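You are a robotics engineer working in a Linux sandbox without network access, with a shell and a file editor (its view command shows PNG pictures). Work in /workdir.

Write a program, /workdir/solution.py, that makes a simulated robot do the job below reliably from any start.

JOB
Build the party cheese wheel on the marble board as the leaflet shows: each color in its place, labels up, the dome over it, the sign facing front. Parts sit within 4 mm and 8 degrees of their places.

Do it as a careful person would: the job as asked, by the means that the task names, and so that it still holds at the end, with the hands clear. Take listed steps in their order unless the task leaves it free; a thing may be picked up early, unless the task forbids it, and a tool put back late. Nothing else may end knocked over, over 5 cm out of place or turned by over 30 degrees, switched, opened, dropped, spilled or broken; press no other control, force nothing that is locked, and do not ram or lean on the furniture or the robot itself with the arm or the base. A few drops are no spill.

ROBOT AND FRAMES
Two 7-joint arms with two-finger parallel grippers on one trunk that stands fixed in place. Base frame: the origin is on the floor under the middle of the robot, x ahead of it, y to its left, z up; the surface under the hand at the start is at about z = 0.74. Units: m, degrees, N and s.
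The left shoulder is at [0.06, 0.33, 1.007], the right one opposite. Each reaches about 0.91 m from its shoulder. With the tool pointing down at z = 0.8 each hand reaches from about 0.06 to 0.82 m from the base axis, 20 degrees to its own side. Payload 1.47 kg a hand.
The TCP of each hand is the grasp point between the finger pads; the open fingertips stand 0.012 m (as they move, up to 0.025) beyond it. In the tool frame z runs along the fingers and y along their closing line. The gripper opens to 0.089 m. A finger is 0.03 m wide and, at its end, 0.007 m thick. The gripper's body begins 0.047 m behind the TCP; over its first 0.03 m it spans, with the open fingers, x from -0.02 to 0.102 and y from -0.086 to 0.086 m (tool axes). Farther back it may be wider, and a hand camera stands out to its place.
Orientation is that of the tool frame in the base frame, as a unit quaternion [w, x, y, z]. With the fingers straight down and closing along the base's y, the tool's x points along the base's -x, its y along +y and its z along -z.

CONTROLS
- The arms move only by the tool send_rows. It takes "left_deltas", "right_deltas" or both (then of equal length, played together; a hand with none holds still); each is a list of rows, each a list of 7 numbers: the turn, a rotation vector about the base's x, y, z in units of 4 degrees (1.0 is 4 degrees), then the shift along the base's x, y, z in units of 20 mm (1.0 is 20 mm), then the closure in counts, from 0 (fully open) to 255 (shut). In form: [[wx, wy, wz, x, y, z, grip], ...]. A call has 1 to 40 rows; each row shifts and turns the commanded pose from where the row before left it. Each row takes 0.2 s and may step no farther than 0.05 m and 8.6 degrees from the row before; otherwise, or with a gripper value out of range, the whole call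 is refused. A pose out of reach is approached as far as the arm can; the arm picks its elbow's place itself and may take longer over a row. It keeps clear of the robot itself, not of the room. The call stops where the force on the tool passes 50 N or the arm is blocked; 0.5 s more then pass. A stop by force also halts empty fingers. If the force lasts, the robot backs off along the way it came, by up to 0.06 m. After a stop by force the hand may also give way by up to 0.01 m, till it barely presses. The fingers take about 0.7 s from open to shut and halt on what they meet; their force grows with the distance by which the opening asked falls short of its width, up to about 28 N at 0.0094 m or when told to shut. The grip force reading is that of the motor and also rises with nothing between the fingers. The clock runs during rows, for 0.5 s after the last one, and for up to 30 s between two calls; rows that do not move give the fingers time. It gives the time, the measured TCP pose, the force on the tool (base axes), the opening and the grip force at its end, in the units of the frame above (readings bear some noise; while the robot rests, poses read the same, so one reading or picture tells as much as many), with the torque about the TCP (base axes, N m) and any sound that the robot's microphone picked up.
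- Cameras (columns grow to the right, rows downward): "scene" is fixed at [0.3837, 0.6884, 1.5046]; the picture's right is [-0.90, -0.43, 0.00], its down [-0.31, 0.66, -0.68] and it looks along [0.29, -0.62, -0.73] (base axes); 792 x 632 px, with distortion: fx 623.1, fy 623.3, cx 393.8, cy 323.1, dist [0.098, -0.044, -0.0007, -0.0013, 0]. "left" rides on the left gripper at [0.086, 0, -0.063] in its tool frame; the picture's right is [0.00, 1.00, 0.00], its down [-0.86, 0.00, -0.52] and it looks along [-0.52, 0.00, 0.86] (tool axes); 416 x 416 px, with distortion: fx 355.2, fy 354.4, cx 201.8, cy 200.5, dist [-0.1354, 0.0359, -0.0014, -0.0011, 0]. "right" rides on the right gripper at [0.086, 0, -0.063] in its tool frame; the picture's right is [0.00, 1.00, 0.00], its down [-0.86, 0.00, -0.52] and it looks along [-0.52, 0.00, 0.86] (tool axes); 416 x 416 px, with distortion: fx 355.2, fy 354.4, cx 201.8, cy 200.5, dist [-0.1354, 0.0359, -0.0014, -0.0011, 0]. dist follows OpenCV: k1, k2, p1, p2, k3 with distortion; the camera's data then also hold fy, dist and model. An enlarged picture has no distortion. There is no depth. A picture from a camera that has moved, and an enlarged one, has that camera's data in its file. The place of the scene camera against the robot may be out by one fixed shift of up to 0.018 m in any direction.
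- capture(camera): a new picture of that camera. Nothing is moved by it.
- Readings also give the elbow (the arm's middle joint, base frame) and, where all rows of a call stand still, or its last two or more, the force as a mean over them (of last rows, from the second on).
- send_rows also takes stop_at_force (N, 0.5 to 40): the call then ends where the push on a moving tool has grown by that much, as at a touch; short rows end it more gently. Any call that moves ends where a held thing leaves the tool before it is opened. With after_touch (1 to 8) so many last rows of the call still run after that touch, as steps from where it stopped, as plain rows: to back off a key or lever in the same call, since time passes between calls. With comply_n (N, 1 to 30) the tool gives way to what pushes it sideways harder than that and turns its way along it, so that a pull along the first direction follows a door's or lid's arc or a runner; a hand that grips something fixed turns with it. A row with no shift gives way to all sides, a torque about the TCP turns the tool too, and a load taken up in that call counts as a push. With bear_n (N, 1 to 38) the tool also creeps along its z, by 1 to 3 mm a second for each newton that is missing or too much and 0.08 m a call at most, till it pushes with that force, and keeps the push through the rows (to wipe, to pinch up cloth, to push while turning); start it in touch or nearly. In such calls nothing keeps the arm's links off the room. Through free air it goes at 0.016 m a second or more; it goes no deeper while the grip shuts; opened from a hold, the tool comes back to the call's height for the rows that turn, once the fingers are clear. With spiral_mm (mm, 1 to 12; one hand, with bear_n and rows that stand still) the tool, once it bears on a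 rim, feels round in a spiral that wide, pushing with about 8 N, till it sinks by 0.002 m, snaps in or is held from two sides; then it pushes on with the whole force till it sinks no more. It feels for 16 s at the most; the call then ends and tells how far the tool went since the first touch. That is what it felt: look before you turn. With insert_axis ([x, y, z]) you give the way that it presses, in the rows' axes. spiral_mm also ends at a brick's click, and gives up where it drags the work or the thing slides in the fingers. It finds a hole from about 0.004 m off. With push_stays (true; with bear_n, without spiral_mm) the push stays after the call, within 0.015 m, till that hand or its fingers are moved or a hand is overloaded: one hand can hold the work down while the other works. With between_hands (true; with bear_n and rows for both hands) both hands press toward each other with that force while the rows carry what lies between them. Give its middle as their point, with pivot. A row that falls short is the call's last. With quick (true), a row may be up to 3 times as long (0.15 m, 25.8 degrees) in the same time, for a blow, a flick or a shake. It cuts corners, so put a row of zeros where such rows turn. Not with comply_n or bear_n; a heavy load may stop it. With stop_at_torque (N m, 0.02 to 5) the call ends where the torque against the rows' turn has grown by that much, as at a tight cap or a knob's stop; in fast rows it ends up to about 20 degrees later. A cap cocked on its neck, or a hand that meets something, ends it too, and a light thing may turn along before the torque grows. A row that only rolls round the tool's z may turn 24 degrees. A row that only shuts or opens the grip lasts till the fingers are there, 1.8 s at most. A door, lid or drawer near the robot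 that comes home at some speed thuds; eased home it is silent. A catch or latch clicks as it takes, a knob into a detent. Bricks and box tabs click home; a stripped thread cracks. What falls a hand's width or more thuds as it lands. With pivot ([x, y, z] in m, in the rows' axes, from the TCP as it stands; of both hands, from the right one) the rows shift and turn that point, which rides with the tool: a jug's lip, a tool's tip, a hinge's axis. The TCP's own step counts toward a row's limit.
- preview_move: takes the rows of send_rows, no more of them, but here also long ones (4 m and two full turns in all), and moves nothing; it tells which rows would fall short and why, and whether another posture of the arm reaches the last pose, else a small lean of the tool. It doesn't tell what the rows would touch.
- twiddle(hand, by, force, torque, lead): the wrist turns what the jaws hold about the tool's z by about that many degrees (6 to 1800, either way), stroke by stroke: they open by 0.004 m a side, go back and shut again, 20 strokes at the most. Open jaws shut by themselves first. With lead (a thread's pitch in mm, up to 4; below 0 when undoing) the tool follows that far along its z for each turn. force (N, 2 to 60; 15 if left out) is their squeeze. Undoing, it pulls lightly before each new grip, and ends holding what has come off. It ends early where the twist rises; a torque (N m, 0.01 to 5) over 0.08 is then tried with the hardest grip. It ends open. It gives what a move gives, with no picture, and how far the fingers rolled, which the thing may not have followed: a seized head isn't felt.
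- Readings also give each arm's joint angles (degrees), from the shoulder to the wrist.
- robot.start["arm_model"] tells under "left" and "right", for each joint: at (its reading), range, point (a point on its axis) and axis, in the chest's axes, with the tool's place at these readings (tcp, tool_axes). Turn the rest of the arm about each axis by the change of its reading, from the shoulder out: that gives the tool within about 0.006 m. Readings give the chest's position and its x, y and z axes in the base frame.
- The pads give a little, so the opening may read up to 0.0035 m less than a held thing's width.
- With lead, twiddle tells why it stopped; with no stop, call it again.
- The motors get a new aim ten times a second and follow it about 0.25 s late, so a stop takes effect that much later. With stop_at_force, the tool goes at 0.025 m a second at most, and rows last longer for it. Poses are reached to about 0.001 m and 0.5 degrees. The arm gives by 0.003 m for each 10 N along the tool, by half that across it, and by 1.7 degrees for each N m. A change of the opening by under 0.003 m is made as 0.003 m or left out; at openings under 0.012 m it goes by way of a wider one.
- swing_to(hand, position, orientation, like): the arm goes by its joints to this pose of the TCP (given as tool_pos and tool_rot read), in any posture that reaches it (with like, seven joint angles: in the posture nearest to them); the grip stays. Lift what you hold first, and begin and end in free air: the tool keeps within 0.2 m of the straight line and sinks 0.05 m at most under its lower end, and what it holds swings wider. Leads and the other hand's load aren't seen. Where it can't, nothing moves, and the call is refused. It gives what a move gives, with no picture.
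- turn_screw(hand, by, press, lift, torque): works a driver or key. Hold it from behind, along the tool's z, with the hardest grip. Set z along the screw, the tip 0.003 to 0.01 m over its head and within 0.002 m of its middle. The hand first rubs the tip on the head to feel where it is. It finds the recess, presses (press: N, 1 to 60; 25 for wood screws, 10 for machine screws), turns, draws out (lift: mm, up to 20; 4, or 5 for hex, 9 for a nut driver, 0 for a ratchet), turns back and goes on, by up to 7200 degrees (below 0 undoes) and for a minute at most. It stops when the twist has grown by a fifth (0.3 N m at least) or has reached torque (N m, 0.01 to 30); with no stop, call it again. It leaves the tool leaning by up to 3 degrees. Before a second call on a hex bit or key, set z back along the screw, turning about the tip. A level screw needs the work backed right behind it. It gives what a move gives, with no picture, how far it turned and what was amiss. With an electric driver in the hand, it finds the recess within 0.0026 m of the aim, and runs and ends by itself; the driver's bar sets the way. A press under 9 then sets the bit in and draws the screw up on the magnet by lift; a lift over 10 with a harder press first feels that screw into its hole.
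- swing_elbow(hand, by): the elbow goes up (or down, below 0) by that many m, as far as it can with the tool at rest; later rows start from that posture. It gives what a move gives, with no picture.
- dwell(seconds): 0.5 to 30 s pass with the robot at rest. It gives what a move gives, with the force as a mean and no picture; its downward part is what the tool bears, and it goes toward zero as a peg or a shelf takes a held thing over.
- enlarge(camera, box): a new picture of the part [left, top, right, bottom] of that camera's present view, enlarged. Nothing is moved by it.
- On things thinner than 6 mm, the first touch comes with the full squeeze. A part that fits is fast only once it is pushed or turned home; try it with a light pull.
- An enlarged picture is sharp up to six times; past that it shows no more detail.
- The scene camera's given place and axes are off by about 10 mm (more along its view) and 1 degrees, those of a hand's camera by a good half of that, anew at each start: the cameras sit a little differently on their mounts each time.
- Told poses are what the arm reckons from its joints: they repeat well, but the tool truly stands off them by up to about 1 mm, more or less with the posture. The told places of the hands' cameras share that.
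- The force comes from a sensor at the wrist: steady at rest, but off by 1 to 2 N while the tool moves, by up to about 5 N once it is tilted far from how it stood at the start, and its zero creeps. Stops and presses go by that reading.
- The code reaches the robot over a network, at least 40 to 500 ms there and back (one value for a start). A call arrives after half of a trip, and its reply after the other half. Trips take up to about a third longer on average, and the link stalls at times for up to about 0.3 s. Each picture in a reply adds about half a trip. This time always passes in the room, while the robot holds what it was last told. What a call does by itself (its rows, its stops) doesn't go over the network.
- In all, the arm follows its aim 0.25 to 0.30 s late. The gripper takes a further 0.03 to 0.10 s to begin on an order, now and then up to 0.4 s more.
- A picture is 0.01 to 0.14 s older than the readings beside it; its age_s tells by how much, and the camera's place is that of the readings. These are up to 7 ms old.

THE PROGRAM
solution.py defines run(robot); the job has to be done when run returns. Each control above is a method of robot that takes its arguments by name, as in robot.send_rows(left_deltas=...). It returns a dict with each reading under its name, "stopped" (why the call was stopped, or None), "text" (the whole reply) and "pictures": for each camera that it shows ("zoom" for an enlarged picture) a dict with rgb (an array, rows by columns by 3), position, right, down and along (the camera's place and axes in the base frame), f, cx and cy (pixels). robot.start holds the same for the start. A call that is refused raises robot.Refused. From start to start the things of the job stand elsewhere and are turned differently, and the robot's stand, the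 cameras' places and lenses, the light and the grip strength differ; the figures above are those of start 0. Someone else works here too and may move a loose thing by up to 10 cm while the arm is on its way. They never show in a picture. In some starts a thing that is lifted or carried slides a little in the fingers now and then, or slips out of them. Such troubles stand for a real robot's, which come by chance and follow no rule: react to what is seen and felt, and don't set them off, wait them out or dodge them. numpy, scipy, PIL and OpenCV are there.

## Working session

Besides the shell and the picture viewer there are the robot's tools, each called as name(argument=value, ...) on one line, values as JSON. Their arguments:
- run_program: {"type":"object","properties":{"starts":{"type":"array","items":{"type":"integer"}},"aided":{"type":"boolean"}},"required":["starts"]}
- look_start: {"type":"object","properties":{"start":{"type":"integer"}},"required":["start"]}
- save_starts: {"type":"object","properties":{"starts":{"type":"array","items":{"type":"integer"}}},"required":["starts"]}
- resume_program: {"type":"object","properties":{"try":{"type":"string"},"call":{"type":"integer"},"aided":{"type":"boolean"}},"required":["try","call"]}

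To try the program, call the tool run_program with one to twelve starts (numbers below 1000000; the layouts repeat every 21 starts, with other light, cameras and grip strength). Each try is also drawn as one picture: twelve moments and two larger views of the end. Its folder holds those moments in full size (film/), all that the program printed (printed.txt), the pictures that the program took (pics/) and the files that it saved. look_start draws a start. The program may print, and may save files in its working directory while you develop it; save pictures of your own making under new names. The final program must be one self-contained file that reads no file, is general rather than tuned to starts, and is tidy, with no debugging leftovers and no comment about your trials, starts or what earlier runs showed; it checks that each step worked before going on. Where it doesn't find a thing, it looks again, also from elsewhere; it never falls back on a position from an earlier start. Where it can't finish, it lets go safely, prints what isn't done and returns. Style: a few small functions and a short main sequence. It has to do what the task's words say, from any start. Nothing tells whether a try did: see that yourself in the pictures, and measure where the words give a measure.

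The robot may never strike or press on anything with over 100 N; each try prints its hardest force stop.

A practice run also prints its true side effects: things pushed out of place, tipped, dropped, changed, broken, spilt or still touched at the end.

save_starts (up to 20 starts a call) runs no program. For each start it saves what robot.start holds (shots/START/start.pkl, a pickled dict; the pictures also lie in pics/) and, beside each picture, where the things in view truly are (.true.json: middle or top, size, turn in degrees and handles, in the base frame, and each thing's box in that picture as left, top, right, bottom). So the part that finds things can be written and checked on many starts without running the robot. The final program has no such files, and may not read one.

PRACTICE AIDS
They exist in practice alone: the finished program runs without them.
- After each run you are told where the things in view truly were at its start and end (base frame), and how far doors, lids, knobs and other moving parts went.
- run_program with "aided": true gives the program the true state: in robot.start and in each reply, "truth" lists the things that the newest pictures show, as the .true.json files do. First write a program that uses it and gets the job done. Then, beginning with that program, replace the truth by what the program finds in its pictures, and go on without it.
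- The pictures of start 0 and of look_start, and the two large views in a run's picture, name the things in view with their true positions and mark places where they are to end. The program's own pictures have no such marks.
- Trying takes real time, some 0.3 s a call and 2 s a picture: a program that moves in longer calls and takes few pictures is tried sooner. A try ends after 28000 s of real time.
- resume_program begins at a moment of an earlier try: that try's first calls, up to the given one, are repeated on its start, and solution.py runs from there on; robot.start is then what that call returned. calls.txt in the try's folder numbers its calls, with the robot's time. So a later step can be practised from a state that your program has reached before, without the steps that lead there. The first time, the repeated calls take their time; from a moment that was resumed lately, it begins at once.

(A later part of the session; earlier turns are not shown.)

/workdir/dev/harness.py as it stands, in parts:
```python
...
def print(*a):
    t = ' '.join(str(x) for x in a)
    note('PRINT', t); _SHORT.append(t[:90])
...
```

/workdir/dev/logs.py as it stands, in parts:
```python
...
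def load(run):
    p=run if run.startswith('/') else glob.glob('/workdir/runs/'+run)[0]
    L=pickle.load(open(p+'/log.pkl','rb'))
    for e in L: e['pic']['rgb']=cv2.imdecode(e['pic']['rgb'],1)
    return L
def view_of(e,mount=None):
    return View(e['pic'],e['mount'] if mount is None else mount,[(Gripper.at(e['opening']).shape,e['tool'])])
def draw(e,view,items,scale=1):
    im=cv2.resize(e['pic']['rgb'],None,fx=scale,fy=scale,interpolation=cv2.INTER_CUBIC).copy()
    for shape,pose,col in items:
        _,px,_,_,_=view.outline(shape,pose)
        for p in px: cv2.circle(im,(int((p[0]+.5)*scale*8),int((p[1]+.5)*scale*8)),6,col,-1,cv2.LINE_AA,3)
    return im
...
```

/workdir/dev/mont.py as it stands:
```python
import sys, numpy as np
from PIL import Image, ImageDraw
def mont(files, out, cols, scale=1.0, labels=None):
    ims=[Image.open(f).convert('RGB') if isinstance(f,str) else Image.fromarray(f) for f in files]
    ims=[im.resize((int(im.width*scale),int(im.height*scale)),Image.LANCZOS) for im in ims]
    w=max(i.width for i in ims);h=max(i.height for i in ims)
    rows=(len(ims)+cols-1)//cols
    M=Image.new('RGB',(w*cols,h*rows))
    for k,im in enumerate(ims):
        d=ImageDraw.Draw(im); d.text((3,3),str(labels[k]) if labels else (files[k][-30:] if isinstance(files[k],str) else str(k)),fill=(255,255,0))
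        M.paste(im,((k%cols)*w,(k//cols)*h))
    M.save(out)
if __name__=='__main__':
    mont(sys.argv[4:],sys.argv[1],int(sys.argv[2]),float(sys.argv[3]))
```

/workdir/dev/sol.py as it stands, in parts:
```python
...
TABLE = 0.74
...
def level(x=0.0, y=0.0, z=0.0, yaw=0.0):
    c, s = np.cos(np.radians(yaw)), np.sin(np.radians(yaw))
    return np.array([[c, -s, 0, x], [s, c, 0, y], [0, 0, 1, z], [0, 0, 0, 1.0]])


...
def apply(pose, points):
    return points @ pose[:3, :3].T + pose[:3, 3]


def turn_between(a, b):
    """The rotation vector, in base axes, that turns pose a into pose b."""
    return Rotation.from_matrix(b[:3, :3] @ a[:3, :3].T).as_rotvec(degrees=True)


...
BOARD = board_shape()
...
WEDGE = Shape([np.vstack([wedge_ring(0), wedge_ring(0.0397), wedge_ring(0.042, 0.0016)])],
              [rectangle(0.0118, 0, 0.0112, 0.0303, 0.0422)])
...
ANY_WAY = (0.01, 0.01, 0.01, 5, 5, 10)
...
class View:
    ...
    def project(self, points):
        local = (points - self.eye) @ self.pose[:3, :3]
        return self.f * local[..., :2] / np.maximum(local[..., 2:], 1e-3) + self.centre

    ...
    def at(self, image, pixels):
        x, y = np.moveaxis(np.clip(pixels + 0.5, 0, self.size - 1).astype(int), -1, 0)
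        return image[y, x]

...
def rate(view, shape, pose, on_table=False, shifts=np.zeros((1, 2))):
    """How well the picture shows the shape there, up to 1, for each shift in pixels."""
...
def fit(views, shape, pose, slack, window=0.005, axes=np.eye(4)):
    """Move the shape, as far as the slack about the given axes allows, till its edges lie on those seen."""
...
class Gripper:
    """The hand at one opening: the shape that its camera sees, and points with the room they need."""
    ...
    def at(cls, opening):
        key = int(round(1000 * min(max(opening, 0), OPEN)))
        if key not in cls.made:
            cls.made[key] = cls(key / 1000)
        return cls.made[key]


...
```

```bash
cd /workdir; cut -c1-190 runs/011_start0/notes.txt | head -170
```

```text
[c32 p4] mount right 4 [0.0054, -0.0096, 0.0, -0.1612, -0.3824, -0.0867, 0.651, 0.0059, -0.4085] 0.1106
[c58 p8] mount left 4 [-0.0012, 0.001, -0.0073, -0.1318, 0.1409, 0.0146, 0.6496, 0.0053, -0.6102] 0.1547
[c63 p9] leaflet 0.9136 <851.8 -59.6 739.4 yaw 1.1 tilt 0.2>
[c69 p11] identified [0.8086, 0.3621, 0.77] 0.1931 0.714 DOME <800.5 359.5 740.6 yaw -1.6 tilt 0.1>
[c70 p12] identified [0.7182, 0.1697, 0.77] 0.05802 0.8177 WEDGE <713.0 157.5 740.2 yaw 71.0 tilt 0.1>
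[c71 p13] identified [0.5499, 0.4108, 0.77] 0.05695 0.8918 WEDGE <551.0 414.9 740.2 yaw -162.9 tilt 0.0>
[c72 p14] identified [0.4984, 0.2246, 0.77] 0.0569 0.8337 WEDGE <487.1 215.8 740.0 yaw 36.8 tilt 0.1>
[c73 p15] identified [0.6412, 0.3157, 0.77] 0.0481 0.7344 WEDGE <636.7 314.3 740.2 yaw 11.0 tilt 0.0>
[c74 p16] identified [0.9173, 0.1402, 0.77] 0.04351 0.4503 BLOCK <914.8 117.9 740.0 yaw -89.0 tilt 0.0>
[c85 p19] identified [0.5052, -0.2364, 0.77] 0.05791 0.9112 WEDGE <514.1 -244.2 740.2 yaw 128.4 tilt 0.1>
[c86 p20] identified [0.4726, -0.0858, 0.77] 0.0491 0.829 WEDGE <466.5 -81.3 740.1 yaw -45.7 tilt 0.0>
[c92 p22] identified [0.7809, -0.2727, 0.77] 0.05894 0.4275 WEDGE <788.5 -269.5 740.0 yaw 106.5 tilt 0.0>
[c93 p23] identified [0.6336, -0.1581, 0.77] 0.05851 0.8238 WEDGE <628.5 -155.5 740.2 yaw -84.5 tilt 0.0>
[c94 p24] identified [0.7748, -0.2467, 0.77] 0.04239 0.4127 WEDGE <789.0 -267.9 740.0 yaw 106.7 tilt 0.0>
[c106 p26] identified [0.7805, -0.3275, 0.77] 0.0612 0.9804 BLOCK <782.5 -310.5 740.2 yaw -4.3 tilt 0.0>
[c106 p26] sign in block 0.8942
[c107 p27] identified [0.5851, -0.3677, 0.77] 0.05098 0.7472 JAR <595.0 -365.2 739.9 yaw -5.6 tilt 0.0>
[c108 p28] identified [0.6569, -0.2793, 0.77] 0.0495 0.903 WEDGE <662.6 -281.3 740.1 yaw 156.1 tilt 0.0>
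[c109 p29] identified [0.6382, -0.3499, 0.77] 0.01834 0.7252 POST <656.6 -346.3 740.0 yaw -62.0 tilt 0.0>
[c114 p30] plan swiss right 1 5.469 12 0.053 <506.4 -246.5 784.0 yaw -74.1 lean 30/0> <688.6 43.4 760.0 yaw 44.4 tilt 0.0>
[c120 p31] locate swiss 0.6681 <516.7 -240.3 740.3 yaw 128.3 tilt 0.1>
[c126 p32] locate swiss 0.6729 <516.9 -240.5 740.4 yaw 127.8 tilt 0.1>
[c131 p32] gripped swiss 0.0528 0.053
[c139 p33] in hand swiss 0.8773 [4.5412, -0.2851, -4.0582] [0.5411, 0.1181, -0.2576]
[c139 p33] base board 0.8278 <649.4 4.6 740.3 yaw -0.5 tilt 0.0>
[c149 p33] lowered swiss 6.232 [1.1, 0.6, 0.6]
[c153 p34] in hand swiss 0.8835 [-0.3869, -0.2978, 0.109] [0.1104, -0.2036, 0.3114]
[c153 p34] base board 0.8325 <649.4 4.7 740.3 yaw -0.5 tilt 0.0>
[c163 p34] lowered swiss 6.04 [1.0, 0.7, 0.5]
[c167 p35] in hand swiss 0.9288 [0.0313, 0.3371, -0.4301] [-0.0293, -0.1513, 0.0104]
[c167 p35] base board 0.8047 <649.3 4.7 740.3 yaw -0.5 tilt 0.0>
[c177 p35] lowered swiss 6.303 [0.9, 0.1, 0.7]
[c181 p36] in hand swiss 0.9127 [0.0698, -0.4564, 0.1414] [0.0493, -0.0967, 0.2497]
[c181 p36] base board 0.7979 <649.3 4.7 740.3 yaw -0.5 tilt 0.0>
[c191 p36] lowered swiss 6.142 [0.6, 2.3, 0.4]
[c195 p37] in hand swiss 0.9168 [-0.0683, -0.0378, 0.0952] [-0.1342, 0.1575, -0.0029]
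[c195 p37] base board 0.8165 <649.0 4.5 740.4 yaw -0.4 tilt 0.0>
[c205 p37] lowered swiss 5.878 [0.6, 0.3, 0.4]
[c209 p38] in hand swiss 0.9153 [0.2888, 0.2931, 0.0469] [0.0583, -0.2174, 0.1281]
[c209 p38] base board 0.8081 <649.2 4.4 740.3 yaw -0.5 tilt 0.0>
[c219 p38] lowered swiss 6.324 [0.6, 0.8, 0.8]
[c223 p39] in hand swiss 0.8983 [-0.245, 0.2935, 0.0175] [0.0436, 0.0066, 0.029]
[c223 p39] base board 0.843 <649.2 4.3 740.3 yaw -0.4 tilt 0.0>
[c233 p39] lowered swiss 5.78 [0.4, 0.2, 0.3]
[c237 p40] in hand swiss 0.8996 [-0.0408, 0.061, -0.152] [-0.1566, -0.2419, 0.0431]
[c237 p40] base board 0.8352 <649.2 4.2 740.3 yaw -0.4 tilt 0.0>
[c247 p40] lowered swiss 5.976 [0.8, 0.6, 0.2]
[c247 p40] PRINT swiss: it does not go in
[c269 p42] identified [0.6025, 0.1845, 0.77] 0.04912 0.9882 WEDGE <600.1 180.3 782.2 yaw -120.0 lean 0/0>
[c269 p42] PRINT swiss: no grip takes it there
[c269 p42] PRINT swiss: no grip takes it there
[c269 p42] PRINT swiss: no grip takes it there
[c269 p42] PRINT swiss: no grip takes it there
[c269 p42] PRINT swiss: no grip takes it there
[c269 p42] PRINT Stopped: the swiss could not be placed.
[c273 p42] PRINT Not in place: swiss, pepper, cheddar, sage, brie, edam, smoked, wine, jar, dome, post, sign
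[c273 p42] calls 273 pictures 43 cpu 20
```

```bash
cd /workdir/dev && cat > o8.py <<'EOF'
from logs import *
import sol
L=load('011_start0')
ims=[]
for k in (31,32,33,42):
    e=L[k]; v=view_of(e)
    th={n:(getattr(sol,s),p) for n,s,p in e['things']}
    if k<33: P=level(.515,-.24,TABLE,129)
    elif k==33: P=e['tool']@inv(e['grip'])
    else: P=level(.6,.18,TABLE,61)
    p=fit([v],WEDGE,P,ANY_WAY,.004)
    print(k,((p-P)[:3,3]*1000).round(1),turn_between(P,p).round(1),rate(v,WEDGE,p),norm(v.eye-P[:3,3]))
    it=[(WEDGE,P,(0,255,0)),(WEDGE,p,(255,0,255))]
    if k==33:
        B=th['board'][1]; v.screens.append((WEDGE,p)); b=fit([v],BOARD,B,ANY_WAY,.004); print('board',((b-B)[:3,3]*1000).round(1),turn_between(B,b).round(2)); v.screens.pop()
        it.append((BOARD,B,(0,255,255)))
    im=draw(e,v,it,2)
    g=Gripper.at(e['opening']).shape
    for q in v.project(apply(e['tool'],g.points)): cv2.circle(im,(int(q[0]*2+1),int(q[1]*2+1)),1,(255,255,0),-1)
    ims.append(im)
mont(ims,'m1.png',2,1)
EOF
python3 o8.py
```

```text
31 [ 0.9 -0.   6.4] [-0.3 -0.1 -0. ] [0.94247997] 0.20314501886659486
32 [1.  0.1 6.2] [-0.2 -0.1 -0.1] [0.94212281] 0.15122377337415557
33 [3.6 2.  6.1] [ 1.5 -2.3  0.9] [0.86681485] 0.15157478431499832
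board [0.1 0.4 1.5] [ 0.39 -0.86  0.36]
42 [0.  0.9 5. ] [ 0.9  0.1 -1. ] [0.93476151] 0.44653000657138564
```

View /workdir/dev/m1.png

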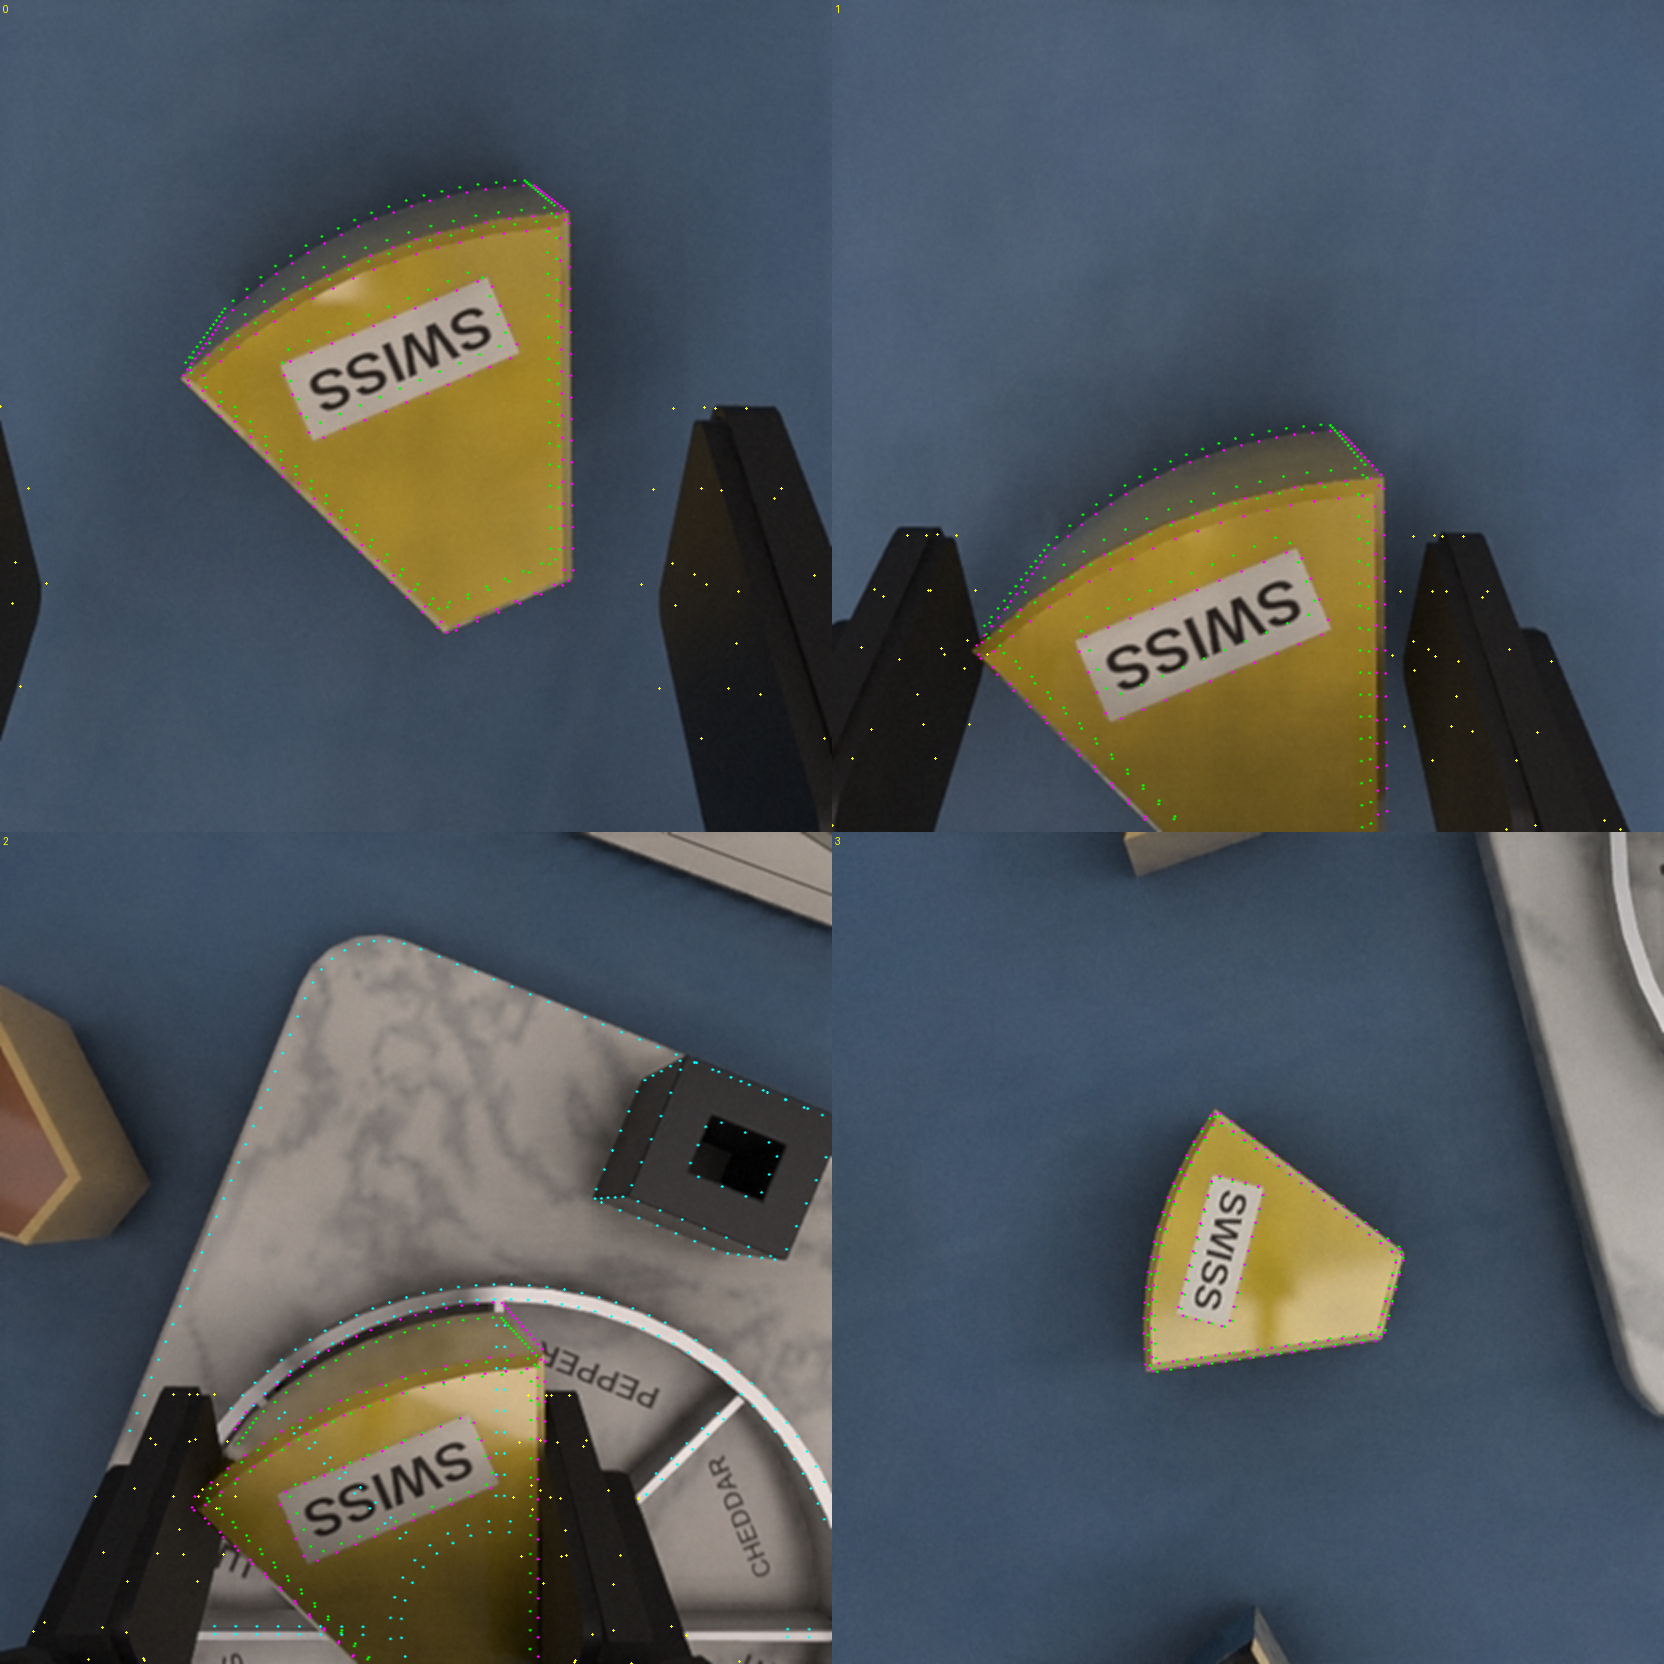

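```bash
cd /workdir/dev && cat dims.py | head -70; python3 - <<'EOF'
import json,glob
for s in (0,3,7,12):
    T={}
    for f in glob.glob(f'/workdir/shots/{s}/pics/*true*'):
        for t in json.load(open(f))['things']: T[t['name']]=t['size']
    print(s,{k[:8]:v for k,v in T.items()})
EOF
```

```text
from geo import *
from mont import mont
L=pickle.load(open('../runs/006_start3/log.pkl','rb')); cal=np.load('cal3b.npy')
def prism(lo,hi,z0,z1):
    """edges of a prism between two like polygons: (A,B,n1,n2)"""
    A=np.c_[lo,np.full(len(lo),z0)];B=np.c_[hi,np.full(len(lo),z1)]; return A,B
def stack(levels):
    V=[np.c_[np.array(p,float),np.full(len(p),z)] for p,z in levels]; n=len(V[0]); E=[]; planes=[]
    N=[np.tile([0,0,-1.],(n,1))]
    for a,b in zip(V,V[1:]):
        m=np.cross(np.roll(a,-1,0)-a,b-a); N.append(m/np.linalg.norm(m,axis=1,keepdims=True))
        for i in range(n): E.append((a[i],b[i],N[-1][i-1],N[-1][i])); planes.append(np.r_[N[-1][i],-N[-1][i]@a[i]])
    N.append(np.tile([0,0,1.],(n,1)))
    for k,a in enumerate(V):
        for i in range(n): E.append((a[i],a[(i+1)%n],N[k][i],N[k+1][i]))
    planes+=[np.r_[0,0,-1,V[0][0,2]],np.r_[0,0,1,-V[-1][0,2]]]
    return E,np.array(planes)
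def decal(p,z): 
    a=np.c_[np.array(p,float),np.full(len(p),z)]; u=np.array([0,0,1.]); return [(a[i],a[(i+1)%len(a)],u,u*1.0001) for i in range(len(a))],None
def wpoly(r0,w0,R,w1,c=0):
    t=np.arcsin((w1-c*1.0)/(R-c)); a=np.linspace(-t,t,7); return np.vstack([[r0+c,-(w0-c*.67)],np.c_[(R-c)*np.cos(a),(R-c)*np.sin(a)],[r0+c,w0-c*.67]])-[.054,0]
def wedge(p): return [stack([(wpoly(p['r0'],p['w0'],.08,p['w1']),0),(wpoly(p['r0'],p['w0'],.08,p['w1']),p['h']-p['ch']),(wpoly(p['r0'],p['w0'],.08,p['w1'],p['c']),p['h'])]),decal(rect(p['lx'],0,p['la'],p['lb']),p['h'])]
def box(cx,cy,a,b,z0,z1): return stack([(rect(cx,cy,a,b),z0),(rect(cx,cy,a,b),z1)])
def post(p): return [box(0,0,p['a'],p['b'],0,p['z1']),box(0,0,p['ha'],p['hb'],p['z1'],p['z2'])]+[box(s*(p['ha']+p['g'])/4,0,(p['ha']-p['g'])/2,p['hb'],p['z2'],p['h']) for s in(-1,1)]
def jar(p): return [stack([(circ(p['r']),0),(circ(p['r']),p['z1'])]),stack([(circ(p['rl']),p['z2']),(circ(p['rl']),p['h']-.001),(circ(p['rl']-.001),p['h'])])]
def sign(p): return [box(0,0,p['a'],p['b'],0,p['h']),decal(rect(0,p['hy'],p['ha'],p['hb']),p['h']),box(p['sx'],p['sy'],p['t'],p['w'],p['h'],p['top'])]
def dome(p): return [stack([(circ(p['rs']),p['z0']),(circ(p['rs']),p['z1'])]),stack([(circ(p['r']-.002),p['z1']),(circ(p['r']),p['z1']+.002),(circ(p['r']),p['h']-.003),(circ(p['r']-.003),p['h'])])]
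def samples(parts,cnt=None):
    E=[e for es,_ in parts for e in es]
    if cnt is None: cnt=[max(1,int(np.linalg.norm(e[1]-e[0])/.003)) for e in E]
    P=np.vstack([e[0]+(e[1]-e[0])*((np.arange(n)+.5)/n)[:,None] for e,n in zip(E,cnt)])
    T=np.repeat([(e[1]-e[0])/np.linalg.norm(e[1]-e[0]) for e in E],cnt,0)
    return P,T,np.repeat([e[2] for e in E],cnt,0),np.repeat([e[3] for e in E],cnt,0),cnt
def vis(parts,P,N1,N2,c):
    d=c-P; f1=(N1*d).sum(1)>0; f2=(N2*d).sum(1)>0; dot=(N1*N2).sum(1)
    v=(f1^f2)|(f1&f2&((dot<.8)|(dot>1.00001)))
    for _,pl in parts:
        if pl is None: continue
        a=P@pl[:,:3].T+pl[:,3]+1e-4; b=d@pl[:,:3].T; t=-a/np.where(abs(b)<1e-12,1e-12,b)
        v&=~(np.maximum(np.where(b<0,t,-9).max(1),0)<np.where(b>=0,t,9).min(1))
    return v
def fit(tags,fn,P,pose,ws=(14,8,5,3,3),use=None):
    V=[l for l in L if l['tag'] in tags]; names=list(P); x=np.r_[pose,list(P.values()),np.zeros(2*len(V))]; n=3+len(P)
    for w in ws:
        parts=fn(dict(zip(names,x[3:n]))); Q,T,N1,N2,cnt=samples(parts); R=Rz(x[2]); C=[]
        for k,l in enumerate(V):
            t=np.r_[x[:2],.74]; v=vis(parts,Q,N1,N2,(cam(l,cal)[0]-t)@R); X=Q[v]@R.T+t; o=x[n+2*k:n+2*k+2]*l['pic']['f']/330
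            C.append((v,)+match(l,proj(l,cal,X)+o,proj(l,cal,X+T[v]@R.T*1e-3)+o,w))
        def res(x):
            Q=samples(fn(dict(zip(names,x[3:n]))),cnt)[0]@Rz(x[2]).T+np.r_[x[:2],.74]
            return np.concatenate([((proj(l,cal,Q[v])+x[n+2*k:n+2*k+2]*l['pic']['f']/330-m)*nn).sum(1)[ok] for k,(l,(v,m,nn,ok)) in enumerate(zip(V,C))]+[x[n:]*1.])
        r=least_squares(res,x,loss='cauchy',f_scale=w/4,x_scale='jac',max_nfev=12); x=r.x
    print(tags,x[:3].round(4),{a:round(float(b),4) for a,b in zip(names,x[3:n])},np.median(abs(r.fun)).round(2),x[n:].round(1))
    Q=samples(fn(dict(zip(names,x[3:n]))),cnt)[0]@Rz(x[2]).T+np.r_[x[:2],.74]
    return [draw(l,proj(l,cal,Q[v])+x[n+2*k:n+2*k+2]*l['pic']['f']/330,1) for k,(l,(v,*_)) in enumerate(zip(V,C))]
W=dict(r0=.028,w0=.0095,w1=.0285,h=.044,c=.0015,ch=.0015,lx=.012,la=.011,lb=.031)
I=[]
I+=fit(['edam'],wedge,W,[.539,-.366,-154-90+180*int(sys.argv[1])])[:6:3]
I+=fit(['post','posttop'],post,dict(a=.011,b=.015,z1=.098,z2=.102,ha=.012,hb=.032,g=.005,h=.116),[.646,-.467,35+90])[6:8]
I+=fit(['jar'],jar,dict(r=.022,z1=.048,z2=.051,rl=.020,h=.064),[.801,-.427,0])[:1]
I+=fit(['sign'],sign,dict(a=.056,b=.14,h=.022,hy=.045,ha=.014,hb=.018,sx=.001,sy=-.024,t=.003,w=.07,top=.068),[.73,-.31,0],(8,5,3,2,2))[3:5]
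I+=fit(['knob'],dome,dict(rs=.008,z0=.08,z1=.09,r=.014,h=.109),[.7,.337,0],(25,14,8,5,3))[:1]
mont(I,'m1.png',4)
0 {'edam che': [0.057, 0.052, 0.044], 'brie che': [0.057, 0.052, 0.044], 'sage che': [0.057, 0.052, 0.044], 'cheddar ': [0.057, 0.052, 0.044], 'pepper c': [0.057, 0.052, 0.044], 'swiss ch': [0.057, 0.052, 0.044], 'wine che': [0.057, 0.052, 0.044], 'smoked c': [0.057, 0.052, 0.044], 'fig jam ': [0.044, 0.044, 0.064], 'cheese d': [0.179, 0.179, 0.109], 'sign pos': [0.032, 0.012, 0.116], 'wheel pr': [0.07, 0.003, 0.058], 'marble b': [0.21, 0.26, 0.046]}
3 {'edam che': [0.057, 0.052, 0.044], 'brie che': [0.057, 0.052, 0.044], 'sage che': [0.057, 0.052, 0.044], 'cheddar ': [0.057, 0.052, 0.044], 'pepper c': [0.057, 0.052, 0.044], 'swiss ch': [0.057, 0.052, 0.044], 'wine che': [0.057, 0.052, 0.044], 'smoked c': [0.057, 0.052, 0.044], 'fig jam ': [0.044, 0.044, 0.064], 'cheese d': [0.179, 0.179, 0.109], 'sign pos': [0.032, 0.012, 0.116], 'wheel pr': [0.07, 0.003, 0.058], 'marble b': [0.21, 0.26, 0.046], 'sign blo': [0.14, 0.056, 0.022]}
7 {'edam che': [0.057, 0.052, 0.044], 'brie che': [0.057, 0.052, 0.044], 'sage che': [0.057, 0.052, 0.044], 'cheddar ': [0.057, 0.052, 0.044], 'pepper c': [0.057, 0.052, 0.044], 'swiss ch': [0.057, 0.052, 0.044], 'wine che': [0.057, 0.052, 0.044], 'smoked c': [0.057, 0.052, 0.044], 'fig jam ': [0.044, 0.044, 0.064], 'cheese d': [0.179, 0.179, 0.109], 'sign pos': [0.032, 0.012, 0.116], 'wheel pr': [0.07, 0.003, 0.058], 'marble b': [0.21, 0.26, 0.046]}
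12 {'edam che': [0.057, 0.052, 0.044], 'brie che': [0.057, 0.052, 0.044], 'sage che': [0.057, 0.052, 0.044], 'cheddar ': [0.057, 0.052, 0.044], 'pepper c': [0.057, 0.052, 0.044], 'swiss ch': [0.057, 0.052, 0.044], 'wine che': [0.057, 0.052, 0.044], 'smoked c': [0.057, 0.052, 0.044], 'fig jam ': [0.044, 0.044, 0.064], 'cheese d': [0.179, 0.179, 0.109], 'sign pos': [0.032, 0.012, 0.116], 'wheel pr': [0.07, 0.003, 0.058], 'marble b': [0.21, 0.26, 0.046]}
```

```bash
cd /workdir/dev && cat > o9.py <<'EOF'
from logs import *
L=pickle.load(open(glob.glob(f'/workdir/runs/005*')[0]+'/log.pkl','rb'))
print([(k,e['tag'],e['box']) for k,e in enumerate(L)])
L6=pickle.load(open(glob.glob(f'/workdir/runs/006*')[0]+'/log.pkl','rb'))
print([(k,e['tag']) for k,e in enumerate(L6)])
sl=[(np.degrees(np.arccos(-e['pic']['along'][2])),k) for k,e in enumerate(L)]
print(np.round(sl))
sel=[k for _,k in sorted(sl)[::-1][:4]]
mont([L[k]['pic']['rgb'] for k in sel]+[L6[k]['pic']['rgb'] for k in (0,2)],'m1.png',3,1.5)
EOF
python3 o9.py
```

```text
[(0, '', None), (1, '', [0, 0, 416, 416]), (2, '', [104, 104, 312, 312]), (3, '', None), (4, '', [0, 0, 416, 416]), (5, '', [104, 104, 312, 312]), (6, '', None), (7, '', [0, 0, 416, 416]), (8, '', [104, 104, 312, 312]), (9, '', None), (10, '', [0, 0, 416, 416]), (11, '', [104, 104, 312, 312]), (12, '', None), (13, '', [0, 0, 416, 416]), (14, '', [104, 104, 312, 312]), (15, '', None), (16, '', [0, 0, 416, 416]), (17, '', [104, 104, 312, 312]), (18, 'tile', [0, 0, 139, 139]), (19, 'tile', [0, 138, 139, 277]), (20, 'tile', [0, 276, 139, 415]), (21, 'tile', [138, 0, 277, 139]), (22, 'tile', [138, 138, 277, 277]), (23, 'tile', [138, 276, 277, 415]), (24, 'tile', [276, 0, 415, 139]), (25, 'tile', [276, 138, 415, 277]), (26, 'tile', [276, 276, 415, 415]), (27,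 '', None), (28, '', [0, 0, 416, 416]), (29, '', [104, 104, 312, 312]), (30, '', None), (31, '', [0, 0, 416, 416]), (32, '', [104, 104, 312, 312])]
[(0, 'edam'), (1, 'wine'), (2, 'post'), (3, 'posttop'), (4, 'jar'), (5, 'sign'), (6, 'edam'), (7, 'wine'), (8, 'post'), (9, 'posttop'), (10, 'jar'), (11, 'sign'), (12, 'edam'), (13, 'wine'), (14, 'post'), (15, 'posttop'), (16, 'jar'), (17, 'sign'), (18, 'edam'), (19, 'wine'), (20, 'post'), (21, 'posttop'), (22, 'jar'), (23, 'sign'), (24, 'edam'), (25, 'wine'), (26, 'post'), (27, 'posttop'), (28, 'jar'), (29, 'sign'), (30, 'edam'), (31, 'wine'), (32, 'post'), (33, 'posttop'), (34, 'jar'), (35, 'sign'), (36, 'edam'), (37, 'wine'), (38, 'post'), (39, 'posttop'), (40, 'jar'), (41, 'sign'), (42, 'dome'), (43, 'knob'), (44, 'dome'), (45, 'knob'), (46, 'grip'), (47, 'grip'), (48, 'fing'), (49, 'fing'), (50, 'fing'), (51, 'fing'), (52, 'fing')]
[[31.  0.]
 [31.  1.]
 [31.  2.]
 [31.  3.]
 [31.  4.]
 [31.  5.]
 [31.  6.]
 [31.  7.]
 [31.  8.]
 [16.  9.]
 [16. 10.]
 [16. 11.]
 [ 0. 12.]
 [ 0. 13.]
 [ 0. 14.]
 [ 0. 15.]
 [ 0. 16.]
 [ 0. 17.]
 [ 0. 18.]
 [ 0. 19.]
 [ 0. 20.]
 [ 0. 21.]
 [ 0. 22.]
 [ 0. 23.]
 [ 0. 24.]
 [ 0. 25.]
 [ 0. 26.]
 [16. 27.]
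 [16. 28.]
 [16. 29.]
 [31. 30.]
 [31. 31.]
 [31. 32.]]
```

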